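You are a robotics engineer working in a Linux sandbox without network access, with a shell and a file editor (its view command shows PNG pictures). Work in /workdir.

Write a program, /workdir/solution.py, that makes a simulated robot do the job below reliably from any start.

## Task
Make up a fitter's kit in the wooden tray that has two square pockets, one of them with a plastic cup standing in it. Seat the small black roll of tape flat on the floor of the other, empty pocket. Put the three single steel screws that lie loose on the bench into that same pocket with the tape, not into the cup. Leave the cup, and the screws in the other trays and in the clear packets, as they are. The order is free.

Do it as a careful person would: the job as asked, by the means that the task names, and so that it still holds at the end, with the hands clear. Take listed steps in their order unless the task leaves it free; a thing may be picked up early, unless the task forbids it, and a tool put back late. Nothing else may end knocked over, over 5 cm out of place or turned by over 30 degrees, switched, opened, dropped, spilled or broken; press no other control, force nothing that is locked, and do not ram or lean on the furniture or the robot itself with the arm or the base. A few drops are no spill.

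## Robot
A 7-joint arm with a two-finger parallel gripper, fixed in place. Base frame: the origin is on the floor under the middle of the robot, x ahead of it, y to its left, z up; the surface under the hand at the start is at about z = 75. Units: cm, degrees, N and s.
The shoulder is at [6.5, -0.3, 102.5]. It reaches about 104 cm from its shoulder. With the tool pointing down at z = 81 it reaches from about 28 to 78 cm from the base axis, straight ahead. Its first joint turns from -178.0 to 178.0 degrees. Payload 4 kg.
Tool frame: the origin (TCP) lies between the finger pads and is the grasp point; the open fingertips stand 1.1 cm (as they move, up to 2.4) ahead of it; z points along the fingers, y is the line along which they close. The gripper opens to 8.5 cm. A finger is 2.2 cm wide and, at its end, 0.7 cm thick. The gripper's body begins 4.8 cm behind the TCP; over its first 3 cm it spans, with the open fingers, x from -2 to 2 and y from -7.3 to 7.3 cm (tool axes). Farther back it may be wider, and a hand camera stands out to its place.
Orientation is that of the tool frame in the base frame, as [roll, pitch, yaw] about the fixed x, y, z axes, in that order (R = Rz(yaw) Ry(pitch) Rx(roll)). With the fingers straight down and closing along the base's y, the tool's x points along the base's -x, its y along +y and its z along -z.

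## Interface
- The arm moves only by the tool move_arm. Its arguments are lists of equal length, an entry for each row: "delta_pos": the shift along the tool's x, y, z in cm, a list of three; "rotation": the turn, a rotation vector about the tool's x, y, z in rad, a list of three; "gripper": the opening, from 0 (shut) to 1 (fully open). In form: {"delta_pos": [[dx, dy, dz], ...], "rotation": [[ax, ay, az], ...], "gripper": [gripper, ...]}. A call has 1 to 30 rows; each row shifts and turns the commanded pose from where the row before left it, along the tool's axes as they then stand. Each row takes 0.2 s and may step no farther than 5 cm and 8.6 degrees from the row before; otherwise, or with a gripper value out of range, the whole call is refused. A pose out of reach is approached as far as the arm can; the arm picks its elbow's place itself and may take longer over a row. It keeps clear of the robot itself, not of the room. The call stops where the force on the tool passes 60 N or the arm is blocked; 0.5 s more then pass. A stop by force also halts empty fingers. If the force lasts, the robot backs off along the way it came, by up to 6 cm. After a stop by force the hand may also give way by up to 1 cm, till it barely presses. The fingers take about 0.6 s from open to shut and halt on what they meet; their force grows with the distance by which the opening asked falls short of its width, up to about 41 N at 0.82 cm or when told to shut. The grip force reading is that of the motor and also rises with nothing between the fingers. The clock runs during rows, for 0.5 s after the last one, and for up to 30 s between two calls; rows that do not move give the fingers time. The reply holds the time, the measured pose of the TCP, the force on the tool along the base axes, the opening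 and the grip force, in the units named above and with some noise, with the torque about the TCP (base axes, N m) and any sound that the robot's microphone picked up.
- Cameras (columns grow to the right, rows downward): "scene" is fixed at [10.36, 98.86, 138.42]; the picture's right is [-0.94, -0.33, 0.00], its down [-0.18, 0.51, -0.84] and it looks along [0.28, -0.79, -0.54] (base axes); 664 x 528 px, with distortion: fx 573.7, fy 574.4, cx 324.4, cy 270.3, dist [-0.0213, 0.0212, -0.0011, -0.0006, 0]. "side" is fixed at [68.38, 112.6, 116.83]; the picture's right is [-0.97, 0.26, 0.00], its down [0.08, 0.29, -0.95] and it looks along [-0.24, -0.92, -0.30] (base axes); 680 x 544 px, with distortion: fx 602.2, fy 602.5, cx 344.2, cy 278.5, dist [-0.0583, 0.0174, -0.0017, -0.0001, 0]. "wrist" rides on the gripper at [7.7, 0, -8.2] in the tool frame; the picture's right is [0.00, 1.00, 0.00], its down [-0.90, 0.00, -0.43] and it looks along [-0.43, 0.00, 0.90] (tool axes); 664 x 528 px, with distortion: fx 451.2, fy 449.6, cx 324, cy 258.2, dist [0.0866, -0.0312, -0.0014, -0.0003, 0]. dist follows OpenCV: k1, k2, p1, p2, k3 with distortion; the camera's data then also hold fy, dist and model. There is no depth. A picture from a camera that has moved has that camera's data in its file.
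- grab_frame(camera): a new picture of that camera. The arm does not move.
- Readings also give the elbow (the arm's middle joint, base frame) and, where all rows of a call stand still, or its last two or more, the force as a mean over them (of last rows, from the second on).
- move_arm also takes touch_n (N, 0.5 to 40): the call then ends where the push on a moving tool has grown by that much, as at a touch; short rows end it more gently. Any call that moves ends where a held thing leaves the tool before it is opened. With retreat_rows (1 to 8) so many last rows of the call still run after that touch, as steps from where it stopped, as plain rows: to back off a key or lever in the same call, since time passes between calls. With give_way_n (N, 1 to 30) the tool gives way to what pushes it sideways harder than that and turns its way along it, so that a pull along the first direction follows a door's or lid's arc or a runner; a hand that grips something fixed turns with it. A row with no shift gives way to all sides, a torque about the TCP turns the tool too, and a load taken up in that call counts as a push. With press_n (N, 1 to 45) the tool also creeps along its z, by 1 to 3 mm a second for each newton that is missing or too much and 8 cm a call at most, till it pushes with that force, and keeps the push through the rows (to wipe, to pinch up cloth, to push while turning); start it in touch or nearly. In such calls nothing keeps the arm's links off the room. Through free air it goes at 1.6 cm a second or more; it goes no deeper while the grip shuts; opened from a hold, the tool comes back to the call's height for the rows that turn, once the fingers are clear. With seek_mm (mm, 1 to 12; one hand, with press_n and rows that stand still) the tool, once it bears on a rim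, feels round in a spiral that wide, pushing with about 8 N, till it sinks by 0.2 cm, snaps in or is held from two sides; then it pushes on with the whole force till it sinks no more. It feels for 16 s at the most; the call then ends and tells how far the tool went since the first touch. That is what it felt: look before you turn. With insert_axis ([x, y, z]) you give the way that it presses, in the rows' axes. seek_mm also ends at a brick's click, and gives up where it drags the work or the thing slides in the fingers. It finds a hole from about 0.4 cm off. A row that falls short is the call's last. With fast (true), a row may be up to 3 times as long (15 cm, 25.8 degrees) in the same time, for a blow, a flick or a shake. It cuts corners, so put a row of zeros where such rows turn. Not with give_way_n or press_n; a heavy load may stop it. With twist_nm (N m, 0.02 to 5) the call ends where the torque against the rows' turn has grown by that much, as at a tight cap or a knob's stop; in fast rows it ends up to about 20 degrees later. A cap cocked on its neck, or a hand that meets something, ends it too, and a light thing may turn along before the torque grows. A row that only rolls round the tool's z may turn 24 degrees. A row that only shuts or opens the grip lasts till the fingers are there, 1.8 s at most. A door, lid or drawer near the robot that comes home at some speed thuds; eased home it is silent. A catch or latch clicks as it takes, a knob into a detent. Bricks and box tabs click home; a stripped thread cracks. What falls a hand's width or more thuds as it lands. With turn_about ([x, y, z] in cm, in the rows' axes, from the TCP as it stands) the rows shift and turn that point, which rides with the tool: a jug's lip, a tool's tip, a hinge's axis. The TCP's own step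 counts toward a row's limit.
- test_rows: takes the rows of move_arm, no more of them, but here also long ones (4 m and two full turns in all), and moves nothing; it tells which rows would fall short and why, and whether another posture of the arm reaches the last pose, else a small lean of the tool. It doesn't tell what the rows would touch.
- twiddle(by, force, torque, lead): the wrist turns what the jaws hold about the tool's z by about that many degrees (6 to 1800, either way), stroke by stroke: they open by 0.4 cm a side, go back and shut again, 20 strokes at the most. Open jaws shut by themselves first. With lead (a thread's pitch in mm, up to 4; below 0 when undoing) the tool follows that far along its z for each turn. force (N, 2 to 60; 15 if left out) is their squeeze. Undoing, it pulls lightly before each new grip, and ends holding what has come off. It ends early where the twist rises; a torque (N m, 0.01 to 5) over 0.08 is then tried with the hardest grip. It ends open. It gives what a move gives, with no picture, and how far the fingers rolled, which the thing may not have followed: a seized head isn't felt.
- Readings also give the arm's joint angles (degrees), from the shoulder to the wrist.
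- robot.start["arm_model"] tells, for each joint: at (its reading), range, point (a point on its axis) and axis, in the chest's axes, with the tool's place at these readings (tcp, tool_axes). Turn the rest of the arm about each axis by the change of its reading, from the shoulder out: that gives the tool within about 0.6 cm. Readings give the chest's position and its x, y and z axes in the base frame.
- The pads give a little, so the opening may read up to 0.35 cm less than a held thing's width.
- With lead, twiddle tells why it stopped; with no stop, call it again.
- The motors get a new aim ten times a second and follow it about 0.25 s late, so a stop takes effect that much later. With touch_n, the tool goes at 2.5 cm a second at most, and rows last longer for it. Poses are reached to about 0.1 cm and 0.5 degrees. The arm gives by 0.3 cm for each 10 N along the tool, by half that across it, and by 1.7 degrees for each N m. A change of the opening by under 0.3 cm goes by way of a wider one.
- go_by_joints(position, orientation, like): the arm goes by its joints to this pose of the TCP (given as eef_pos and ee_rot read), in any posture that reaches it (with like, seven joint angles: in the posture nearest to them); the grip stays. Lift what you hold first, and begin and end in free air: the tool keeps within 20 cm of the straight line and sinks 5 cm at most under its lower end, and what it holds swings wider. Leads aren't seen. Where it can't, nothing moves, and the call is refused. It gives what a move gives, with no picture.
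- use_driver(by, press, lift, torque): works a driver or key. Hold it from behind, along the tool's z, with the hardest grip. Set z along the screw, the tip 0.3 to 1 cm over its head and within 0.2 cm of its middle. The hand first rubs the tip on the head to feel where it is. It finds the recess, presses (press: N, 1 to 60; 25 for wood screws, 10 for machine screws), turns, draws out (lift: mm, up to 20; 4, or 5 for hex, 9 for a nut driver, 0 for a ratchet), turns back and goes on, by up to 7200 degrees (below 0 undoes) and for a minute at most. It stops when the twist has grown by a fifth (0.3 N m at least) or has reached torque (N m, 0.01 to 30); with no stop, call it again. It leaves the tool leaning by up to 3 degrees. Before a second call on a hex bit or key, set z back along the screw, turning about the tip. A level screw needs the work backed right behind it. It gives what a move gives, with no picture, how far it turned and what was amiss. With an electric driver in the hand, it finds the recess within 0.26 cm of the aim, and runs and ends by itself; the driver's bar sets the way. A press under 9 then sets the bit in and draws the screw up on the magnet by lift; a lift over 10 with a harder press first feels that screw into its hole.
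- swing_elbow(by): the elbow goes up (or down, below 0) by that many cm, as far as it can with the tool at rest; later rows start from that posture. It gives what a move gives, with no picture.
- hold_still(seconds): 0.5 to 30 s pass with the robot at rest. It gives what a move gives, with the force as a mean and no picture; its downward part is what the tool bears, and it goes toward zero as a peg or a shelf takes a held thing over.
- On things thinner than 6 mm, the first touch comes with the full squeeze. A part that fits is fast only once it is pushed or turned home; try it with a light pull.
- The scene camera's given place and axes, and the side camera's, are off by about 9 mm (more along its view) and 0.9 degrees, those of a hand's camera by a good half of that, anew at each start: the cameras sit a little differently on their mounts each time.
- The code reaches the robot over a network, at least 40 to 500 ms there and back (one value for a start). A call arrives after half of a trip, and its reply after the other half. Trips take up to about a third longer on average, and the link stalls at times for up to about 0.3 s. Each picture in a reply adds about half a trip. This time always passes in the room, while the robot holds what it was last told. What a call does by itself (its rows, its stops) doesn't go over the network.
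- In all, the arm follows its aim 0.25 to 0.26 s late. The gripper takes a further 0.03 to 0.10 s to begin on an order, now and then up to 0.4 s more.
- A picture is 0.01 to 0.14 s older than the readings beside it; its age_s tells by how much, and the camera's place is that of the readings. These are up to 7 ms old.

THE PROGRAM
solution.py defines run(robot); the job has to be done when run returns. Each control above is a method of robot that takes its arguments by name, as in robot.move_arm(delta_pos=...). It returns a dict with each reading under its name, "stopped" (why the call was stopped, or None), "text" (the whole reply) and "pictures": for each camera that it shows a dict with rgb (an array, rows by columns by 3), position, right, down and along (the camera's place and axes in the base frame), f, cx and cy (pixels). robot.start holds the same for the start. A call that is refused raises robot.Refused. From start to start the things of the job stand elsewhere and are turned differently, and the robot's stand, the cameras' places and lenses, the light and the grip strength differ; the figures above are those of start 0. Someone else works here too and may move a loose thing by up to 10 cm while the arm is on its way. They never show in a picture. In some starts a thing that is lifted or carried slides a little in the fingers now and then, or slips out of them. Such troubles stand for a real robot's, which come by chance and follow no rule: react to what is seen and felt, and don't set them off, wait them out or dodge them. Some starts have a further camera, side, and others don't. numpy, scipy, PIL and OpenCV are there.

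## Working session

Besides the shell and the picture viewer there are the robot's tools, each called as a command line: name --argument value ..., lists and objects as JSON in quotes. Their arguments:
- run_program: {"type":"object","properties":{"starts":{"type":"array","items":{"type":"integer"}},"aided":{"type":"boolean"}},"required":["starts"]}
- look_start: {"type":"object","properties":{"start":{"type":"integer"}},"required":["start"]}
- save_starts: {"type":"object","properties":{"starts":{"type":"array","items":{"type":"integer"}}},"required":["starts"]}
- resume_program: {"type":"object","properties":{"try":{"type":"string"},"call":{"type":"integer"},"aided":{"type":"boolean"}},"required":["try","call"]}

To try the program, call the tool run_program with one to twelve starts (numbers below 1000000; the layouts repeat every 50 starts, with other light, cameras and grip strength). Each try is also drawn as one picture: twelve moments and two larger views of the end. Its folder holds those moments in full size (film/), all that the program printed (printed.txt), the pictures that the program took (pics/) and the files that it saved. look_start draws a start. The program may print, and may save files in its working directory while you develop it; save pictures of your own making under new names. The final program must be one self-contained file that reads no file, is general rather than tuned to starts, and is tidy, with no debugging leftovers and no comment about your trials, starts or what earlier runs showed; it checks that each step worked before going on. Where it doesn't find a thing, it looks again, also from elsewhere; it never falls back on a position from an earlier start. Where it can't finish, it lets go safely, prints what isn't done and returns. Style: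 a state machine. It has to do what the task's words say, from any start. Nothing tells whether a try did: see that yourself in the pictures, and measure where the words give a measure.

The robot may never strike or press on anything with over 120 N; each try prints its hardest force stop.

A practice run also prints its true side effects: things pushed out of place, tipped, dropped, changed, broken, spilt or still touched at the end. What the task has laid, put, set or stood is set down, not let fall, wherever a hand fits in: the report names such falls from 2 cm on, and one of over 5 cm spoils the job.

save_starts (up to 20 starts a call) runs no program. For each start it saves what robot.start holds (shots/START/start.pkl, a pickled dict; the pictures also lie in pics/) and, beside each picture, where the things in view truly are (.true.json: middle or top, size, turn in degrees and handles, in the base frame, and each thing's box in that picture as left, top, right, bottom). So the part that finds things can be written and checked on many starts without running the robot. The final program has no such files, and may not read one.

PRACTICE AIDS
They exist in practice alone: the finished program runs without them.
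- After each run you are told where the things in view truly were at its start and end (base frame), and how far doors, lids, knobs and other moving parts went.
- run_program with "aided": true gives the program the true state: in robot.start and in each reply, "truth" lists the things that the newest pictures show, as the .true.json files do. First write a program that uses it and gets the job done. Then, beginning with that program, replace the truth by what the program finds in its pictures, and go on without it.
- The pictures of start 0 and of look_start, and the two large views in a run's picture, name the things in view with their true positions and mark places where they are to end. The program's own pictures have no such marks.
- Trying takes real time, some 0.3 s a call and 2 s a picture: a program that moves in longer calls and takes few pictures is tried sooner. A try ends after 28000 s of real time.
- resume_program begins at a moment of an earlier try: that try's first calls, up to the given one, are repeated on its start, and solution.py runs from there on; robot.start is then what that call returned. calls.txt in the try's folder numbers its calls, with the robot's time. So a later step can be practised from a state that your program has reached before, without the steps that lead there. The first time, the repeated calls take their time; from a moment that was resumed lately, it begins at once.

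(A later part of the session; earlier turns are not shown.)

```bash
cd /workdir; ls; ls dev; cat dev/build.sh; cat dev/wrap.py; wc dev/core.py
```

```text
dev
pics
runs
shots
solution.py
start0
tmp
aided.py
aided_drop.py
base.py
build.sh
core.py
data.py
ed.py
lib.py
logs.py
mont.py
see.py
show.py
t_cal.py
t_cal2.py
t_cal3.py
t_cal4.py
t_cal5.py
t_cal6.py
t_core.py
t_det.py
t_det2.py
t_det3.py
t_det4.py
t_det5.py
t_mask.py
t_mat.py
t_tray0.py
t_tray1.py
tr.sh
vis.py
wrap.py
#!/bin/bash
# usage: build.sh [fault dict]
cd /workdir; cat dev/core.py dev/wrap.py > solution.py
[ -n "$1" ] && sed -i "s/^FAULT = {}/FAULT = $1/" solution.py
python3 -m py_compile solution.py && echo built; rm -rf __pycache__


# ---- practice wrapper (not part of the final program)
import pickle as _pickle, time as _time, traceback as _tb
_T, _V, _S = [], [], []
FAULT = {}
def _f(p): return '(%.2f,%.2f)' % (p.real, p.imag)
def _install(robot):
    rng = np.random.default_rng(int(robot.start['pictures']['wrist']['rgb'].sum()))
    send0, look0 = Hand.send, Hand.look
    left = dict(FAULT)
    def send(self, poses, step, rests=0, **o):
        kind = 'tape' if self.load is TAPE_GRIP else 'screw' if self.load else None
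        try:
            if kind and left.get(kind, 0) > 0 and step in (3.5, 3) and len(poses) >= 1 and rng.random() < 0.45:
                left[kind] -= 1
                k = rng.integers(len(poses)); a = self.tcp if k == 0 else poses[k - 1][0]
                u = rng.random(); mid = a + (poses[k][0] - a) * u
                R0 = self.rotation if k == 0 else poses[k - 1][1]
                Rm = R0 * Rotation.from_rotvec((R0.inv() * poses[k][1]).as_rotvec() * u)
                send0(self, list(poses[:k]) + [(mid, Rm)], step)
                load, asked = self.load, self.asked; self.load = None; self.asked = load.release + 0.3
                send0(self, [(self.tcp, self.rotation)], 1, rests=1); self.asked = asked; self.load = load
                _S.append('FAULT@' + _f(place_of(self.tip)))
                send0(self, [(self.tcp, self.rotation)], 1, rests=3)
            return send0(self, poses, step, rests, **o)
        finally:
            r = self.last
            _T.append('   t%.0f tip %s err %.2f F %s open %.2f/%.0fN j %s %s %s' % (r['t'], self.tip.round(2), np.linalg.norm(self.tcp - poses[-1][0]), r['contact_force'], self.opening, r['finger_force'], np.round(r['joint angles']).astype(int), o or '', (self.stopped or '')[:50] + (' OUT-OF-REACH' if 'out of reach' in r.get('text', '') else '')))
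    read0 = Hand.read
    def read(self, reply): self.last = reply; read0(self, reply)
    def look(self):
        r = []
        grab = robot.grab_frame
        v = look0(self)
        _V.append(dict(note=_S[-1] if _S else '', png=cv2.imencode('.jpg', v.rgb[:, :, ::-1], [cv2.IMWRITE_JPEG_QUALITY, 97, cv2.IMWRITE_JPEG_SAMPLING_FACTOR, cv2.IMWRITE_JPEG_SAMPLING_FACTOR_444])[1], view={k: x for k, x in v.__dict__.items() if k != 'rgb'}, tcp=self.tcp, opening=self.opening))
        _T.append('   view %d' % (len(_V) - 1))
        return v
    Hand.send, Hand.look, Hand.read = send, look, read
    for name in 'survey search choose inspect grip_tape pinch_screw drag_screw carry aim set_down check_pocket after_drop after_hindrance finish'.split():
        def make(name, f):
            def g(self):
                _S.append(name); _T.append('%s misses %d drags %d balks %d searches %d in %d' % (name.upper(), self.misses, self.drags, self.balks, self.searches, self.screws_in_pocket)); t = _time.process_time()
                try: return f(self)
                finally:
                    if name in ('survey', 'search', 'check_pocket'): _T.append('  sightings ' + ' '.join('%s %.2f%s' % (_f(s.place), s.score, '*' * s.fresh) for s in self.sightings) + ' cpu %.1f' % (_time.process_time() - t))
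                    if name in ('survey', 'aim', 'check_pocket') and self.tray: _T.append('  tray %s %.1f s%.2f c%.2f level %.2f offset %.2f mount %s' % (_f(self.tray.place), *self.tray[1:], self.level, self.tape_offset, self.hand.mount.round(3) if name == 'survey' else ''))
                    if name in ('inspect', 'choose') and self.target: _T.append('  target %s %.0f s%.2f %s' % (_f(self.target.place), self.target.heading, self.target.score, '*' * self.target.fresh))
            return g
        setattr(Job, name, make(name, getattr(Job, name)))
_run = run
def run(robot):
    _install(robot)
    try: _run(robot)
    except Exception: _T.append(_tb.format_exc()); raise
    finally:
        open('trace.txt', 'w').write('\n'.join(_T)); _pickle.dump(_V, open('views.pkl', 'wb'))
        short = dict(survey='V', search='SEARCH', choose='|', inspect='i', grip_tape='T', pinch_screw='p', drag_screw='d', carry='c', aim='a', set_down='s', check_pocket='k', after_drop='DROP', after_hindrance='HINDER', finish='.')
        print(' '.join(short.get(s, s) for s in _S))
  871  4973 42679 dev/core.py
```

```bash
cd /workdir; sed -n 1,450p dev/core.py
```

```text
"""Make up a fitter's kit: the roll of tape and the three loose screws go into the tray's empty pocket.

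The job is a state machine (class Job): each state is a method that returns the next one.
Units are cm, degrees and N. A place on the bench is a complex number, x + iy in the base frame.
Heights are counted from the level, the top of the mat that covers most of the bench.
"""
from collections import namedtuple

import cv2
import numpy as np
from scipy.ndimage import map_coordinates, maximum_filter
from scipy.optimize import least_squares, minimize
from scipy.signal import fftconvolve
from scipy.spatial.transform import Rotation, Slerp

# The robot.
BASE_AXIS = 6 + 0j
SHOULDER_HEIGHT = 102.5
WRIST_TO_TCP = 30.95
SHORTEST_STRETCH, LONGEST_STRETCH = 27.0, 71.4
NEAREST_RADIUS = 26.0
FULL_OPENING = 8.5
FINGER_HALF_WIDTH = 1.1
UP = np.array([0.0, 0.0, 1.0])

# The things.
ROUGH_LEVEL = 75.2
SCREW_COUNT = 3
TAPE_RADIUS, HOLE_RADIUS, TAPE_HEIGHT = 2.4, 1.33, 1.8
POCKET_HALF, WALL, TRAY_BACK = 4.33, 0.78, 13.0
FLOOR_HEIGHT, RIM_HEIGHT = 0.5, 5.5
CUP_RADIUS, CUP_HEIGHT = 3.1, 8.0

# Heights of the fingertips.
HOVER_HEIGHT, CARRY_HEIGHT, AIM_HEIGHT, LOOK_HEIGHT = 6.5, 7.6, 10.3, 11.8

# Openings: to go round a thing, to hold it, the least while it is held, the range of a sound grip, and to let it go.
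Grip = namedtuple('Grip', 'round hold least sound most release')
TAPE_GRIP = Grip(6.8, 3.8, 4.3, 4.5, 5.2, 5.3)
SCREW_GRIP = Grip(2.9, 1.6, 1.68, 1.755, 2.1, 2.3)

# Stations for the hand's camera: radius, bearing, height, tilt and spin of the tool.
OVERVIEW = [(66, 62, 33, 30, 0), (42, 62, 37, 25, 0), (48, 36, 37, 25, 0), (66, 10, 35, 36, 0)]
SLANTED = [(72, 10, 21, 25, -60), (66, 14, 21, 45, 0), (58, 32, 24, 20, 45)]
FARTHER = [(60, 50, 26, 28, 0), (76, 72, 26, 35, 0), (55, 88, 33, 25, 0), (36, 52, 24, 10, 0),
           (42, 5, 37, 25, 0), (70, 36, 33, 36, 0), (60, -25, 35, 33, 0)]

Tray = namedtuple('Tray', 'place heading score cup')
Sighting = namedtuple('Sighting', 'place heading score fresh', defaults=[False])


# ---------------------------------------------------------------- geometry

def turn(degrees):
    return np.exp(1j * np.radians(degrees))


def wrap(degrees, span=360):
    return (degrees + span / 2) % span - span / 2


def point(place, z):
    return np.stack([np.real(place), np.imag(place), np.broadcast_to(z, np.shape(place))], -1)


def place_of(p):
    return p[..., 0] + 1j * p[..., 1]


def radius(place):
    return abs(place - BASE_AXIS)


def bearing(place):
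    return np.angle(place - BASE_AXIS, deg=True)


def polar(distance, degrees):
    return BASE_AXIS + distance * turn(degrees)


def tip_ahead(opening):
    """How far the fingertips stand ahead of the TCP; they swing on an arc as they shut."""
    return np.sqrt(5.75 ** 2 - (opening / 2 - 0.55) ** 2) - 3.3


def lean(heading, tilt, spin=0):
    """Fingers down and tilted toward the heading; with no spin they shut across that heading."""
    upright = Rotation.from_euler('xyz', [180, 0, heading + spin], degrees=True)
    return Rotation.from_rotvec(np.radians(tilt) * point(turn(heading - 90), 0)) * upright


def tip_pose(place, z, rotation, opening):
    """The pose of the TCP that puts the middle of the fingertips at this place and height."""
    return point(place, z) - tip_ahead(opening) * rotation.apply(UP), rotation


def stretch(pose):
    """The distance from the shoulder to the wrist."""
    wrist = pose[0] - WRIST_TO_TCP * pose[1].apply(UP)
    return np.hypot(radius(place_of(wrist)) - 0.5, wrist[2] - SHOULDER_HEIGHT)


def least_tilt(place, z, heading, at_least=0):
    """The smallest tilt toward the heading with which the fingertips get there, or None."""
    for tilt in range(at_least, 48):
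        if SHORTEST_STRETCH <= stretch(tip_pose(place, z, lean(heading, tilt), 1.8)) <= LONGEST_STRETCH:
            return tilt
    return None


# ---------------------------------------------------------------- pictures

class View:
    """A picture of the hand's camera. The mount is that camera's error: a shift and a rotation vector."""

    def __init__(self, picture, tcp, rotation, opening, mount):
        self.rgb, self.mount = picture['rgb'], mount
        self.lens = np.array([[picture['f'], 0, picture['cx']],
                              [0, picture.get('fy', picture['f']), picture['cy']], [0, 0, 1.0]])
        self.distortion = np.array(picture.get('dist', np.zeros(5)), float)
        self.origin = np.array(picture['position'], float)
        self.axes = Rotation.from_matrix(np.array([picture[k] for k in ('right', 'down', 'along')]).T).as_matrix()
        end, inner = tip_ahead(opening) + 0.1, opening / 2 - 0.1
        pad = [(1.25, inner + y, z) for y, z in ((0, end), (0.95, end), (2, end - 2.6), (2.3, -4.8), (0, -4.8))]
        links = [(2, inner + y, z) for y in (0.3, 4.6) for z in (end - 4.6, -4.8)]
        self.fingers = [tcp + rotation.apply([(k * x, side * y, z) for x, y, z in part for k in (-1, 1)])
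                        for part in (pad, links) for side in (-1, 1)]

    def camera(self):
        return (self.origin + self.axes @ self.mount[:3],
                self.axes @ Rotation.from_rotvec(self.mount[3:]).as_matrix())

    def rays(self, pixels):
        xy = cv2.undistortPoints(np.array(pixels, float).reshape(-1, 1, 2), self.lens, self.distortion)[:, 0]
        return np.c_[xy, np.ones(len(xy))]

    def land(self, rays, z):
        """Where these rays of the camera meet the level plane z."""
        origin, axes = self.camera()
        rays = rays @ axes.T
        return place_of(origin + rays * (z - origin[2]) / np.minimum(rays[:, 2:], -0.5))

    def project(self, points):
        origin, axes = self.camera()
        local = (points - origin) @ axes
        x, y = (local[..., k] / np.maximum(local[..., 2], 0.1) for k in (0, 1))
        r2 = np.minimum(x * x + y * y, 1.5)
        k1, k2, p1, p2, k3 = self.distortion
        gain = 1 + r2 * (k1 + r2 * (k2 + r2 * k3))
        u = x * gain + 2 * p1 * x * y + p2 * (r2 + 2 * x * x)
        v = y * gain + 2 * p2 * x * y + p1 * (r2 + 2 * y * y)
        return np.stack([u, v], -1) * self.lens.diagonal()[:2] + self.lens[:2, 2]

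    def unhidden(self):
        """The pixels that the fingers don't cover."""
        mask = np.ones(self.rgb.shape[:2], np.uint8)
        for part in self.fingers:
            cv2.fillConvexPoly(mask, cv2.convexHull(self.project(part).astype(np.int32)), 0)
        return mask

    def bounds(self, z):
        rows, columns = self.rgb.shape[:2]
        corners = self.land(self.rays([(0, 0), (columns, 0), (0, rows), (columns, rows)]), z)
        return complex(corners.real.min(), corners.imag.min()), complex(corners.real.max(), corners.imag.max())


def around(place, half):
    return place - half * (1 + 1j), place + half * (1 + 1j)


class Plan:
    """A view laid flat on the level plane z, with so many pixels to the cm; in a tray's frame if one is given."""

    def __init__(self, view, z, scale, bounds=None, frame=None):
        low, high = bounds or view.bounds(z)
        self.scale = scale
        self.places = np.arange(low.real, high.real, 1 / scale)[:, None] + 1j * np.arange(low.imag, high.imag, 1 / scale)
        places = frame.place + self.places * turn(frame.heading) if frame else self.places
        pixels = view.project(point(places, z)).astype(np.float32)
        self.rgb = cv2.remap(view.rgb, pixels, None, cv2.INTER_LINEAR, borderMode=cv2.BORDER_REPLICATE)
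        self.seen = cv2.remap(view.unhidden(), pixels, None, cv2.INTER_NEAREST)

    def tones(self, blur):
        """Colours on a log scale, so that differences don't depend on the light."""
        return np.log(cv2.GaussianBlur(self.rgb.astype(np.float32), (0, 0), blur * self.scale) + 20)

    def ground(self):
        """The tones with all that is as thin as a screw left out."""
        return np.log(cv2.medianBlur(self.rgb, int(1.3 * self.scale) | 1) + np.float32(20))

    def edges(self, power, blur, faint):
        """Directions of the edges as complex numbers: signed with power 1, regardless of sign with power 2."""
        dx, dy = np.gradient(self.tones(blur), 1 / self.scale, axis=(0, 1))
        slope = (dx + 1j * dy) ** power
        return slope.mean(2) / (np.abs(slope).mean(2) + faint ** power) * self.seen

    def sample(self, field, places):
        index = (places - self.places[0, 0]) * self.scale
        return map_coordinates(field, [index.real, index.imag], order=1)

    def sweep(self, field, offsets, weights=1.0):
        """For every place, the weighted mean of the field at these offsets from it."""
        half = int(np.abs(offsets).max() * self.scale) + 2
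        kernel = np.zeros((2 * half + 1, 2 * half + 1), np.asarray(weights).dtype)
        index = np.rint(half * (1 + 1j) - offsets * self.scale)
        np.add.at(kernel, (index.real.astype(int), index.imag.astype(int)), weights / len(offsets))
        return fftconvolve(field, kernel, 'same').real

    def peaks(self, score, least, apart, most):
        found = np.nonzero((score >= maximum_filter(score, int(apart * self.scale) | 1)) & (score > least))
        return sorted(zip(*found), key=lambda at: -score[at])[:most]


def circle(size):
    return size * turn(np.arange(0, 360, 3.75))


def refine(score, place, heading, step):
    """The nearby place and heading with the best score, and that score."""
    start = np.array([place.real, place.imag, heading])
    options = dict(initial_simplex=np.vstack([start, start + np.diag([step, step, 3])]), xatol=0.01, fatol=1e-4)
    best = minimize(lambda x: -score(complex(x[0], x[1]), x[2]), start, method='Nelder-Mead', options=options)
    return complex(best.x[0], best.x[1]), best.x[2], -best.fun


def calibrate(views, mount):
    """Set the mount so that a spot seen from several stations lands on one place.

    Returns the level on which those spots lie and how many of them agree.
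    """
    sift, features, pairs = cv2.SIFT_create(2500, contrastThreshold=0.02), [], []
    mount[:] = 0
    for view in views:
        keys, looks = sift.detectAndCompute(cv2.cvtColor(view.rgb, cv2.COLOR_RGB2GRAY), view.unhidden())
        if len(keys) < 10:
            continue
        rays = view.rays([key.pt for key in keys])
        for other, other_rays, other_looks in features:
            matches = [a for a, b in cv2.BFMatcher().knnMatch(looks, other_looks, k=2) if a.distance < 0.8 * b.distance]
            mine, theirs = rays[[m.queryIdx for m in matches]], other_rays[[m.trainIdx for m in matches]]
            near = np.abs(view.land(mine, ROUGH_LEVEL) - other.land(theirs, ROUGH_LEVEL)) < 3
            pairs.append((view, mine[near], other, theirs[near]))
        features.append((view, rays, looks))
    if not pairs:
        return ROUGH_LEVEL, 0

    def gaps(x):
        mount[:], z = x[:6], ROUGH_LEVEL + x[6]
        return np.concatenate([a.land(a_rays, z) - b.land(b_rays, z) for a, a_rays, b, b_rays in pairs])

    x, spread = np.zeros(7), np.array([0.5, 0.5, 0.5, 0.012, 0.012, 0.012, 0.5])
    for scale in (1, 0.5, 0.25, 0.12, 0.06, 0.04, 0.04):
        weights = scale / (scale ** 2 + np.abs(gaps(x)) ** 2)
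        x = least_squares(lambda y: np.r_[(gaps(y) * weights).view(float), y / spread], x, x_scale=spread).x
    return ROUGH_LEVEL + x[6], np.sum(np.abs(gaps(x)) < 0.1)


def tray_outline():
    """Points on the edges of the tray's rim, from the empty pocket's middle, with normals toward the pale wood."""
    middle = POCKET_HALF + WALL / 2
    rails = [(-POCKET_HALF + side * middle * 1j, TRAY_BACK + side * middle * 1j) for side in (-1, 1)]
    rails += [(side * middle - POCKET_HALF * 1j, side * middle + POCKET_HALF * 1j) for side in (-1, 1)]
    offsets, normals = [], []
    for a, b in rails:
        line = np.linspace(a, b, int(abs(b - a) * 4))
        for outward in np.array([1j, -1j]) * (b - a) / abs(b - a):
            offsets.append(line + outward * WALL / 2)
            normals.append(np.full(len(line), -outward))
    return np.concatenate(offsets), np.concatenate(normals)


def fit_tray(view, level, place, heading):
    """Fit the rim near a rough pose, and rate the cup's rim in the pocket behind."""
    offsets, normals = tray_outline()
    plan = Plan(view, level + RIM_HEIGHT, 12, around(place, 16))
    for blur in (0.25, 0.08):
        field = plan.edges(1, blur, 0.55)
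        place, heading, score = refine(
            lambda p, h: np.mean(plan.sample(field, p + offsets * turn(h)) / (normals * turn(h))).real, place, heading, 0.2)
    score /= max(0.5, plan.sample(plan.seen, place + offsets * turn(heading)).mean())
    behind = place + (POCKET_HALF + WALL + TRAY_BACK) / 2 * turn(heading)
    plan = Plan(view, level + CUP_HEIGHT, 10, around(behind, 5.5))
    cup = plan.sweep(plan.edges(2, 0.1, 0.3), circle(CUP_RADIUS), circle(1) ** -2).max()
    return Tray(place, wrap(heading), score, cup)


def list_trays(view, level, headings):
    """The best fits of the rim in a view, near any of these headings."""
    offsets, normals = tray_outline()
    plan = Plan(view, level + RIM_HEIGHT, 4)
    field = plan.edges(1, 0.2, 0.35)
    scores = np.array([plan.sweep(field, offsets * turn(h), 1 / (normals * turn(h))) for h in headings])
    return [fit_tray(view, level, plan.places[at], headings[scores.argmax(0)[at]])
            for at in plan.peaks(scores.max(0), 0.2, 3, 3)]


def find_tray(views, level):
    """The empty pocket of the tray that has the cup in its other pocket, or None."""
    found = [tray for view in views for tray in list_trays(view, level, np.arange(0, 360, 4))
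             if tray.score > 0.55 and tray.cup > 0.6]
    return max(found, key=lambda tray: tray.score + tray.cup, default=None)


def follow_tray(view, level, tray):
    """The best fit of the rim at or near a known pose."""
    found = [fit_tray(view, level, tray.place, tray.heading)] + list_trays(view, level, tray.heading + np.arange(-8, 9, 4))
    return max(found, key=lambda fit: fit.score - 0.01 * abs(fit.place - tray.place))


def find_tapes(view, z, bounds=None):
    """Rings with the tape's outer and inner edge whose top lies at z, the best first."""
    plan = Plan(view, z, 14, bounds)
    soft, sharp = plan.edges(2, 0.09, 0.11), plan.edges(2, 0.07, 0.45)
    rings, weights = [circle(TAPE_RADIUS), circle(HOLE_RADIUS)], circle(1) ** -2
    score = np.min([plan.sweep(soft, ring, weights) for ring in rings], 0)
    fit = lambda p, _: sum(np.mean(plan.sample(sharp, p + ring) * weights).real for ring in rings)
    return [Sighting(refine(fit, plan.places[at], 0, 0.1)[0], 0, score[at]) for at in plan.peaks(score, 0.3, 3, 3)]


def steel_map(plan):
    """How much whiter or greyer than its ground each spot is, and how much it differs from it at all."""
    here, ground = plan.tones(0.035), plan.ground()
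    whiter = here.min(2) - ground.min(2)
    greyer = np.ptp(ground, axis=2) - np.ptp(here, axis=2)
    unshaded = np.clip(2 - 2 * (ground.max(2) - here.max(2)), 0, 1)
    steel = np.maximum(np.maximum(whiter, 1.2 * greyer * unshaded), 0)
    return steel / (steel + 0.5), np.abs(here - ground).mean(2)


def change_map(plan, earlier):
    """How much each spot stands out from its ground with a colour that an earlier plan doesn't show close to it."""
    now, before = plan.tones(0.05), earlier.tones(0.05)
    ground = plan.ground()
    before += cv2.GaussianBlur(ground - earlier.ground(), (0, 0), plan.scale)
    change = np.linalg.norm(now - ground, axis=2) * earlier.seen
    for shift in [(a, b) for a in (-3, -1, 0, 1, 3) for b in (-3, -1, 0, 1, 3)]:
        change = np.minimum(change, np.linalg.norm(now - np.roll(before, shift, (0, 1)), axis=2))
    return change / (change + 0.15), change


def find_screws(view, z, bounds=None, earlier=None):
    """Lone bars of a screw's size at the height z, the best first.

    They are told by their steel colour or, given an earlier view from the same station, by being new.
    """
    bounds = bounds or view.bounds(z)
    plan = Plan(view, z, 14, bounds)
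    signal, clutter = change_map(plan, Plan(earlier, z, 14, bounds)) if earlier else steel_map(plan)
    piece = (np.linspace(-0.27, 0.27, 7)[:, None] + np.array([-0.07j, 0, 0.07j])).ravel()
    thirds = np.array([-0.58, 0, 0.58])
    beside = np.r_[thirds + 0.6j, thirds - 0.6j, -1.4, 1.4]
    headings, scores = np.arange(0, 180, 12), []
    for heading in headings:
        mean = plan.sweep(signal, piece * turn(heading)).astype(np.float32)
        on, off = ([np.roll(mean, (-round(d.real), -round(d.imag)), (0, 1)) for d in offsets * turn(heading) * plan.scale]
                   for offsets in (thirds, beside))
        scores.append((np.min(on, 0) + np.mean(on, 0)) / 2 - np.max(off, 0))
    score = np.max(scores, 0) - 3 * plan.sweep(clutter, np.r_[circle(1.3), circle(1.6), circle(1.9)])
    score *= cv2.erode(plan.seen, np.ones((15, 15), np.uint8))
    best = np.argmax(scores, 0)

    body = (thirds[:, None] + piece).ravel()
    halo = np.r_[body + 0.45j, body - 0.45j, np.tile(np.r_[piece / 2 - 1.12, piece / 2 + 1.12], 2)]
    signal, tone = cv2.GaussianBlur(signal, (0, 0), 0.8), plan.tones(0.1).mean(2)
    mean_of = lambda field, offsets, p, h: plan.sample(field, p + offsets * turn(h)).mean()
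    found = []
    for at in plan.peaks(score, 0.02, 1.5, 12):
        place, heading, _ = refine(lambda p, h: mean_of(signal, body, p, h) - mean_of(signal, halo, p, h),
                                   plan.places[at], headings[best[at]], 0.1)
        left, right = (mean_of(tone, body + side, place, heading) for side in (0.7j, -0.7j))
        on_an_edge = 0 if earlier else 0.2 * abs(left - right)
        found.append(Sighting(place, heading, score[at] - on_an_edge, bool(earlier)))
    return sorted(found, key=lambda screw: -screw.score)


def rate_lanes(view, level, place, headings, length):
    """For each heading, how much of a lane through the place, and of its end, doesn't look like the ground there."""
    plan = Plan(view, level, 5, around(place, length + 6))
    tones = plan.tones(0.3)
    ground = np.median(tones[np.abs(plan.places - place) < 2], 0)
    foreign = np.where(plan.seen, np.abs(tones - ground).max(2) > 0.45, 0.3)
    lane = (np.arange(-length - 2, 3, 0.4)[:, None] + 1j * np.arange(-2.4, 2.5, 0.4)).ravel()
    parts = lane, lane[np.abs(lane + length) < 2.4]
    return [sum(plan.sample(foreign, place + part * turn(heading)).mean() for part in parts) for heading in headings]


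def new_bar_map(plan, earlier):
    """For every place, how clearly a thin pale bar lies there that an earlier plan doesn't show."""
    def thin(of):
        return cv2.morphologyEx(of.tones(0.04).min(2), cv2.MORPH_TOPHAT, cv2.getStructuringElement(cv2.MORPH_ELLIPSE, (9, 9)))

    gain = np.clip(thin(plan) - cv2.dilate(thin(earlier), np.ones((5, 5), np.uint8)), 0, 0.3)
    bar = (np.linspace(-0.6, 0.6, 13)[:, None] + np.array([-0.04j, 0.04j])).ravel()
    return np.max([plan.sweep(gain, bar * turn(heading)) for heading in range(0, 180, 12)], 0)


# ---------------------------------------------------------------- the hand

class Hindered(Exception):
    """A move through free air didn't get where it should."""


class Dropped(Exception):
    """The held thing has left the fingers."""


class Hand:
    def __init__(self, robot):
        self.robot, self.asked, self.load, self.mount = robot, FULL_OPENING, None, np.zeros(6)
        self.read(robot.start)

    def read(self, reply):
        self.tcp = np.array(reply['eef_pos'], float)
        self.rotation = Rotation.from_euler('xyz', reply['ee_rot'], degrees=True)
        self.opening, self.stopped = reply['opening'], reply.get('stopped')
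        if self.load and self.opening < self.load.least:
            self.load = None
            raise Dropped

    @property
    def tip(self):
        return self.tcp + tip_ahead(self.opening) * self.rotation.apply(UP)

    def send(self, poses, step, rests=0, **options):
        """Go through these poses in straight lines, till the end or a stop."""
        shifts, turns, tcp, rotation = [], [], self.tcp, self.rotation
        for goal, facing in poses:
            twist = (rotation.inv() * facing).as_rotvec()
            rows = int(max(np.linalg.norm(goal - tcp) / step, np.degrees(np.linalg.norm(twist)) / 8)) + 1
            for _ in range(rows):
                shifts.append(rotation.inv().apply((goal - tcp) / rows).tolist())
                turns.append((twist / rows).tolist())
                rotation = rotation * Rotation.from_rotvec(twist / rows)
            tcp = goal
        shifts, turns = shifts + [[0, 0, 0]] * rests, turns + [[0, 0, 0]] * rests
        for first in range(0, len(shifts), 30):
            part = slice(first, first + 30)
            self.read(self.robot.move_arm(delta_pos=shifts[part], rotation=turns[part],
                                          gripper=[self.asked / FULL_OPENING] * len(shifts[part]), **options))
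            if self.stopped:
                break

    def move(self, *poses, step=4.0):
        """Go through free air and check the arrival."""
        for _ in range(3):
            self.send(poses, step)
            if np.linalg.norm(self.tcp - poses[-1][0]) < 0.8:
                return
            poses = poses[np.argmin([np.linalg.norm(self.tcp - pose[0]) for pose in poses]):]
```

```bash
cd /workdir; sed -n 451,900p dev/core.py
```

```text
            if self.stopped and 'left the tool' not in self.stopped:
                break
        raise Hindered

    def feel(self, pose, step):
        """Go gently toward the pose and stop at a touch."""
        self.send([pose], step, touch_n=2.5)

    def rise(self, z):
        """Bring the fingertips up to z, drawing in as far as the reach asks."""
        if self.tip[2] < z - 0.3:
            tcp = self.tcp + (z - self.tip[2]) * UP
            while stretch((tcp, self.rotation)) > LONGEST_STRETCH and radius(place_of(tcp)) > 40:
                tcp -= point(0.5 * turn(bearing(place_of(tcp))), 0)
            self.move((tcp, self.rotation), step=2.5)

    def swing(self, pose, step=4.0):
        """Go to the pose on an arc round the base."""
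        start, end = (np.array([radius(place_of(p)), bearing(place_of(p)), p[2]]) for p in (self.tcp, pose[0]))
        facing = Slerp([0, 1], Rotation.concatenate([self.rotation, pose[1]]))
        count = int(abs(end[1] - start[1]) / 10) + 1
        stages = [(start + (end - start) * share, facing(share)) for share in np.linspace(0, 1, count + 1)[1:]]
        self.move(*[(point(polar(r, b), z), rotation) for (r, b, z), rotation in stages], step=step)

    def unfold(self, pose):
        """Go to the pose with the elbow up and the last joint in the middle of its range."""
        try:
            self.read(self.robot.go_by_joints(
                position=pose[0].tolist(), orientation=pose[1].as_euler('xyz', degrees=True).tolist(),
                like=[float(bearing(place_of(pose[0]))), 15, 0, 85, 0, 55, 0]))
        except self.robot.Refused:
            self.swing(pose)

    def set_opening(self, opening):
        self.asked = opening
        self.send([(self.tcp, self.rotation)], 1, rests=2)

    def take(self, grip, lenient):
        """Shut the fingers, and tell whether what they hold has the right width."""
        self.set_opening(grip.hold)
        self.load = grip if (grip.least if lenient else grip.sound) < self.opening < grip.most else None
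        return self.load is not None

    def release(self):
        """Open a little, and wait till the fingers have done so."""
        self.load, self.asked = None, self.load.release
        self.send([(self.tcp + 0.1 * UP, self.rotation)], 1, rests=2)
        for _ in range(3):
            if self.opening < self.asked - 0.15:
                self.read(self.robot.hold_still(seconds=0.5))

    def look(self):
        """Let the arm settle and take a picture."""
        self.read(self.robot.hold_still(seconds=0.8))
        picture = self.robot.grab_frame(camera='wrist')['pictures']['wrist']
        return View(picture, self.tcp, self.rotation, self.opening, self.mount)


# ---------------------------------------------------------------- the job

class Job:
    def __init__(self, robot):
        self.hand = Hand(robot)
        self.level = ROUGH_LEVEL
        self.first_views = {}       # station -> the first view from there
        self.tray = None
        self.pocket_plan = None     # the pocket as it was last seen from above
        self.tape_spot = None       # where in the pocket the tape is seated
        self.screws_in_pocket = 0
        self.sightings = []         # where the kind of thing that is next may lie, the best first
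        self.in_vain = []           # places where it was sought in vain, once for each time
        self.target = self.target_view = self.lost_at = self.missed_at = None
        self.tilt = self.tape_offset = 0
        self.searches = self.misses = self.drags = self.balks = self.hindrances = 0

    def run(self):
        state = self.survey
        for _ in range(250):
            try:
                state = state()
            except Dropped:
                state = self.after_drop
            except (Hindered, self.hand.robot.Refused):
                state = self.after_hindrance
            if state is None:
                break
        self.finish()

    @property
    def tape_is_next(self):
        return self.tape_spot is None

    def in_tray_frame(self, place):
        return (place - self.tray.place) / turn(self.tray.heading)

    def in_pocket(self, place, margin=0.0):
        local = self.in_tray_frame(place)
        return max(abs(local.real), abs(local.imag)) < POCKET_HALF + margin

    def in_tray(self, place, margin=0.0):
        local, wall = self.in_tray_frame(place), WALL + margin
        return -POCKET_HALF - wall < local.real < TRAY_BACK + wall and abs(local.imag) < POCKET_HALF + wall

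    def pocket_pose(self, along, height, tilt, opening):
        """A pose on the tray's middle line; along counts from the pocket's middle toward the cup."""
        place = self.tray.place + along * turn(self.tray.heading)
        way = bearing(self.tray.place)
        heading = way + wrap(self.tray.heading - way, 90)
        return tip_pose(place, self.level + height, lean(heading, tilt), opening)

    def pocket_tilt(self, along):
        """The least tilt with which the hand gets in and out of the pocket there."""
        for tilt in range(6, 32):
            if stretch(self.pocket_pose(along, CARRY_HEIGHT, tilt, 1.8)) <= LONGEST_STRETCH:
                return tilt
        raise Hindered

    def go_over(self, pose, opening=FULL_OPENING):
        self.hand.rise(self.level + AIM_HEIGHT)
        self.hand.asked = opening
        self.hand.swing(pose)

    def visit(self, stations):
        """Take a view from each station."""
        self.hand.rise(self.level + 22)
        self.hand.asked, views = FULL_OPENING, {}
        for station in stations:
            distance, way, height, tilt, spin = station
            pose = point(polar(distance, way), ROUGH_LEVEL + height), lean(way, tilt, spin)
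            if not views:
                self.hand.unfold(pose)
            self.hand.swing(pose)
            views[station] = self.hand.look()
            self.first_views.setdefault(station, views[station])
        return views

    def detect(self, view, bounds=None, earlier=None):
        """Sightings of the kind of thing that is next, as far as they can be meant."""
        if self.tape_is_next:
            found = find_tapes(view, self.level + TAPE_HEIGHT - 0.1, bounds)
        else:
            found = [s for s in find_screws(view, self.level + 0.1, bounds, earlier) if not self.in_tray(s.place)]
        return [s for s in found if radius(s.place) > NEAREST_RADIUS
                and least_tilt(s.place, self.level + LOOK_HEIGHT, bearing(s.place)) is not None]

    def trust(self, sighting):
        """A sighting's score, weighed by what was tried there and by where a thing went missing."""
        near_loss = self.lost_at is not None and abs(sighting.place - self.lost_at) < 12
        return (sighting.score + sighting.fresh * (0.06 if near_loss else -0.06)
                - 0.12 * sum(abs(sighting.place - place) < 1 for place in self.in_vain))

    def list_sightings(self, views):
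        found = []
        for station, view in views.items():
            found += self.detect(view)
            if not self.tape_is_next and self.first_views[station] is not view:
                found += self.detect(view, earlier=self.first_views[station])
        least = (0.66 if self.tape_is_next else 0.3) - 0.05 * min(self.searches, 2)
        self.sightings = []
        for sighting in sorted(found, key=self.trust, reverse=True):
            if self.trust(sighting) > least and all(abs(sighting.place - other.place) > 1.2 for other in self.sightings):
                self.sightings.append(sighting)

    # The states.

    def survey(self):
        """Look the bench over, calibrate the camera, and find the tray and the tape."""
        for stations in (OVERVIEW + SLANTED, FARTHER):
            self.visit(stations)
            self.level, agreeing = calibrate(list(self.first_views.values()), self.hand.mount)
            self.tray = find_tray(self.first_views.values(), self.level)
            if self.tray and agreeing > 100:
                self.list_sightings(self.first_views)
                return self.choose
        print('The tray with the cup was not found.')
        return None

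    def search(self):
        """Look for the next thing afresh, from more stations if that was in vain before."""
        if self.searches == 4:
            return None
        self.searches += 1
        self.list_sightings(self.visit(OVERVIEW if self.searches == 1 else OVERVIEW + SLANTED + FARTHER))
        return self.choose

    def choose(self):
        if not self.tape_is_next and self.screws_in_pocket == SCREW_COUNT:
            return None
        if not self.sightings:
            return self.search
        self.target = self.sightings.pop(0)
        self.misses = self.drags = self.balks = 0
        return self.inspect

    def inspect(self):
        """Measure the target from close above, and decide how to take it."""
        expected, way = self.target, bearing(self.target.place)
        if self.tape_is_next and self.in_pocket(expected.place):
            return self.check_pocket
        if self.misses > 5 or self.drags > 9:
            self.in_vain += [expected.place] * 2
            return self.choose
        place, z = expected.place - 2 * turn(way), self.level + LOOK_HEIGHT
        tilt = least_tilt(place, z, way, 20 if radius(place) > 40 else 8)
        self.go_over(tip_pose(place, z, lean(way, tilt or 0), FULL_OPENING))
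        self.target_view = self.hand.look()
        found = self.detect(self.target_view, around(expected.place, 12))
        sure, likely = (0.6, 0.45) if self.tape_is_next else (0.22, 0.02 if expected.fresh else 0.12)
        found = [s for s in found if s.score > (likely if abs(s.place - expected.place) < 0.8 else sure)]
        nearest = min(found, key=lambda s: abs(s.place - expected.place), default=None)
        if nearest and abs(nearest.place - expected.place) < (0.8 if expected.fresh else 12):
            self.target = nearest._replace(fresh=expected.fresh)
            self.sightings = [s for s in self.sightings if abs(s.place - nearest.place) > 1.2]
            if abs(nearest.place - expected.place) > 5:
                return self.inspect
        elif not expected.fresh or self.misses or self.drags:
            self.lost_at = expected.place
            self.in_vain.append(expected.place)
            return self.search if self.misses or self.drags else self.choose
        if self.tape_is_next:
            return self.grip_tape
        too_far = least_tilt(self.target.place, self.level + HOVER_HEIGHT, way) != 0
        awkward = self.missed_at is not None and abs(self.target.place - self.missed_at) < 1
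        return self.drag_screw if (too_far or awkward) and self.drags < 7 else self.pinch_screw

    def grip_tape(self):
        """Grip the roll from outside, tilted as the hand will be in the pocket. Each miss tries another way round."""
        place, way = self.target.place, bearing(self.target.place)
        options = [(way + swerve, least_tilt(place, self.level + HOVER_HEIGHT, way + swerve, self.pocket_tilt(0)))
                   for swerve in (0, -45, 45, -80, 80)]
        options = [(heading, tilt) for heading, tilt in options if tilt is not None]
        if not options:
            self.in_vain += [place] * 2
            return self.choose
        heading, self.tilt = options[self.misses % len(options)]
        pose_at = lambda height: tip_pose(place + 0.5 * turn(heading), self.level + height,
                                          lean(heading, self.tilt), 2 * TAPE_RADIUS)
        self.hand.asked = TAPE_GRIP.round
        self.hand.move(pose_at(HOVER_HEIGHT))
        self.hand.feel(pose_at(0.8), 0.5)
        astride = self.hand.tcp[2] < pose_at(1.3 + 0.3 * self.misses)[0][2]
        return self.lift(astride and self.hand.take(TAPE_GRIP, self.misses > 2), TAPE_GRIP, pose_at(HOVER_HEIGHT))

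    def pinch_screw(self):
        """Feel for the ground and pinch the screw from end to end, which needs only a light grip."""
        place, way = self.target.place, bearing(self.target.place)
        tilt = least_tilt(place, self.level + HOVER_HEIGHT, way) or 0
        rotation = lean(way, tilt, wrap(self.target.heading + 90 - way, 180))
        pose_at = lambda height: tip_pose(place, self.level + height, rotation, SCREW_GRIP.round)
        self.hand.asked = SCREW_GRIP.round
        self.hand.move(pose_at(HOVER_HEIGHT))
        self.hand.feel(pose_at(0.8), 0.5)
        if not self.hand.stopped:
            self.hand.feel(pose_at(-0.8), 0.2)
        grounded = self.hand.tip[2] < self.level + (1.2 if self.target.fresh else 0.5) + 0.03 * tilt
        if grounded and self.misses % 2:
            self.hand.send([(self.hand.tcp - 0.15 * UP, self.hand.rotation)], 0.2)
        held = grounded and self.hand.take(SCREW_GRIP, self.misses > 2)
        self.missed_at = None if held else place
        return self.lift(held, SCREW_GRIP, pose_at(HOVER_HEIGHT))

    def lift(self, held, grip, pose):
        """Come up with the thing, or without it to try again."""
        if not held:
            self.misses += 1
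            self.hand.set_opening(grip.round)
        self.hand.move(pose, step=1.5)
        return self.carry if held else self.inspect

    def drag_screw(self):
        """Draw a screw along a free lane with the shut fingertips, to open ground where the upright hand reaches."""
        place, way = self.target.place, bearing(self.target.place)
        length, widest = np.clip(radius(place) - 68.5, 2.5, 8), 45 if radius(place) > 67 else 180
        tilts = {heading: least_tilt(place + 3 * turn(heading), self.level + HOVER_HEIGHT, heading)
                 for heading in way + np.arange(-widest, widest + 1, 15)}
        headings = np.array([heading for heading, tilt in tilts.items() if tilt is not None
                             and not any(self.in_tray(place + along * turn(heading), 2) for along in (3, -length))])
        self.drags, self.missed_at = self.drags + 1, None
        if not len(headings):
            return self.pinch_screw
        costs = rate_lanes(self.target_view, self.level, place, headings, length)
        heading = headings[np.argmin(costs + 0.03 * np.abs(radius(place - length * turn(headings)) - 55))]
        tilt, ahead = tilts[heading], turn(heading)
        rotation = lean(heading, tilt, 180 if abs(heading - way) > 90 else 0)
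        to_middle = FINGER_HALF_WIDTH * turn(tilt)
        pose_at = lambda height: tip_pose(place + (1.8 + to_middle.real) * ahead,
                                          self.level + height + to_middle.imag, rotation, 0.1)
        self.hand.asked = 0.1
        self.hand.move(pose_at(HOVER_HEIGHT))
        self.hand.feel(pose_at(0.8), 0.5)
        if not self.hand.stopped:
            self.hand.feel(pose_at(-0.8), 0.2)
        if self.hand.tcp[2] < pose_at(0.5)[0][2]:
            self.hand.send([(self.hand.tcp - point((length + 1.2) * ahead, 0), rotation)], 0.6, press_n=2)
            self.target = self.target._replace(place=place - length * ahead, fresh=False)
        else:
            self.drags += 3
        self.hand.move((self.hand.tcp + point(0.6 * ahead, 2), rotation), step=1.5)
        return self.inspect

    def release_spot(self):
        """Where along the tray the fingertips let go: the tape toward the near wall, the screws away from the tape."""
        if self.tape_is_next:
            return np.clip(-1.3 - self.tape_offset, -1.5, 0.5)
        return 2.9 - 0.2 * self.screws_in_pocket if self.tape_spot.real < 1 else -1.2

    def carry(self):
        """Carry the thing low, round the base, to just short of the tray and then above it."""
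        hand, opening = self.hand, self.hand.opening
        self.tape_offset = -0.5
        needed = self.pocket_tilt(max(self.release_spot(), 0))
        self.tilt = max(needed, min(self.tilt, 22)) if self.tape_is_next else needed
        gate = self.pocket_pose(-12, CARRY_HEIGHT, self.tilt, opening)
        hand.rise(self.level + CARRY_HEIGHT)
        way = bearing(place_of(hand.tip))
        hand.move((point(polar(radius(place_of(gate[0])), way), gate[0][2]), lean(way, self.tilt)), step=3.5)
        hand.swing(gate, step=3.5)
        return self.aim

    def aim(self):
        """Make sure of where the tray is, and of how the tape sits in the fingers."""
        hand = self.hand
        hand.move(self.pocket_pose(-11, AIM_HEIGHT, 35, hand.opening), step=3)
        view = hand.look()
        tray = follow_tray(view, self.level, self.tray)
        if tray.score < (0.4 if self.balks else 0.55) or abs(tray.place - self.tray.place) > 2.5:
            hand.move(self.pocket_pose(-12, 24, 36, hand.opening))
            self.tray = find_tray([hand.look()], self.level) or self.tray
            self.balks += 1
            return self.aim if self.balks < 4 else None
        self.tray = tray
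        if self.tape_is_next:
            tip = place_of(hand.tip)
            for tape in find_tapes(view, hand.tip[2] + 0.9, around(tip, 4.5))[:1]:
                self.tape_offset = ((tape.place - tip) / turn(tray.heading)).real
        return self.set_down

    def set_down(self):
        """Go down into the pocket till something touches, and let go there."""
        hand, along = self.hand, self.release_spot()
        self.tilt = max(self.tilt, self.pocket_tilt(along))
        opening = hand.opening
        pose_at = lambda height: self.pocket_pose(along, height, self.tilt, opening)
        clearance = 0.8 if self.tape_is_next else 0.15 + FINGER_HALF_WIDTH * np.sin(np.radians(self.tilt))
        hand.move(self.pocket_pose(0, CARRY_HEIGHT, self.tilt, opening),
                  self.pocket_pose(0.8 * along, 5.9 if self.tape_is_next else 4.8, self.tilt, opening), step=2.2)
        hand.feel(pose_at(FLOOR_HEIGHT + clearance), 0.5)
        short = hand.tip[2] - (self.level + FLOOR_HEIGHT + clearance)
        if short > 1.1 + 0.6 * self.balks or not self.in_pocket(place_of(hand.tip), -1):
            self.balks += 1
            hand.move(pose_at(CARRY_HEIGHT), step=2)
            return self.aim if self.balks < 4 else None
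        hand.release()
        hand.move(pose_at(CARRY_HEIGHT), step=2)
        return self.check_pocket

    def check_pocket(self):
        """Look into the pocket: is the tape flat on its floor, or has a screw come in?"""
        self.lost_at = place_of(self.hand.tip)
        self.go_over(self.pocket_pose(-1.5, LOOK_HEIGHT + 1, max(30, self.pocket_tilt(0)), FULL_OPENING))
        view = self.hand.look()
        self.tray = max(follow_tray(view, self.level, self.tray), self.tray._replace(score=0.5), key=lambda tray: tray.score)
        floor = self.level + FLOOR_HEIGHT
        plan = Plan(view, floor + 0.2, 14, around(0, 6), self.tray)
        earlier, self.pocket_plan = self.pocket_plan, plan
        if self.tape_is_next:
            found = find_tapes(view, floor + TAPE_HEIGHT, around(self.tray.place, 6.5))
            seated = [tape for tape in found if tape.score > 0.6 and self.in_pocket(tape.place, -2)]
            if not seated:
                return self.search
            self.tape_spot, self.in_vain, self.searches = self.in_tray_frame(seated[0].place), [], 0
            self.list_sightings(self.first_views)
            return self.choose
        inside = np.maximum(np.abs(plan.places.real), np.abs(plan.places.imag)) < POCKET_HALF - 0.2
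        if new_bar_map(plan, earlier)[inside].max() < 0.13:
            return self.search
        self.screws_in_pocket, self.searches = self.screws_in_pocket + 1, 0
        return self.choose

    def after_drop(self):
        """Look for what has slipped out, beginning below the fingers."""
        self.lost_at, self.in_vain, self.searches = place_of(self.hand.tip), [], 0
        self.hand.rise(self.level + CARRY_HEIGHT)
        if self.in_pocket(self.lost_at, 2):
            return self.check_pocket
        if not self.tape_is_next:
            return self.search
        self.target, self.misses, self.balks = Sighting(self.lost_at, 0, 1), 0, 0
        return self.inspect

    def after_hindrance(self):
        """Get clear and take up the job again."""
        self.hindrances += 1
        if self.hindrances > 4:
            return None
        self.hand.rise(self.level + LOOK_HEIGHT)
        if self.tray is None:
            return self.survey
        return self.carry if self.hand.load else self.search

    def finish(self):
        """Put back what is still held, take the hand clear, and tell what isn't done."""
        hand = self.hand
        try:
            if hand.load:
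                place, way = self.target.place, bearing(self.target.place)
                rotation = lean(way, least_tilt(place, self.level + AIM_HEIGHT, way) or 0)
                self.go_over(tip_pose(place, self.level + AIM_HEIGHT, rotation, hand.opening), hand.asked)
                hand.feel(tip_pose(place, self.level, rotation, hand.opening), 0.4)
                hand.release()
            hand.rise(self.level + 22)
        except (Dropped, Hindered, hand.robot.Refused):
            print('The hand could not be taken clear.')
        if self.tape_is_next:
            print('Not done: the tape is not seated in the pocket.')
        if self.screws_in_pocket < SCREW_COUNT:
            print(f'Not done: only {self.screws_in_pocket} of {SCREW_COUNT} screws are in the pocket.')


def run(robot):
    Job(robot).run()
```

```bash
cd /workdir; dev/build.sh; grep -n "^FAULT" solution.py; ls runs | tail -8; cat dev/tr.sh
```

```text
built
877:FAULT = {}
018_start113
018_start114
018_start69
019_start102
019_start103
019_start110
019_start111
019_start69
#!/bin/bash
sed -E 's/ j \[[^]]*\]//; s/stopped in row/STOP/; s/: the force on the tool.*//; s/\{.touch_n.: 2.5\}/touch/; s/ misses/ m/; s/ drags/ d/; s/ balks/ b/; s/ searches/ s/; s/ mount.*//' /workdir/runs/$1/trace.txt | cut -c1-150 | grep -v "^   view"
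```

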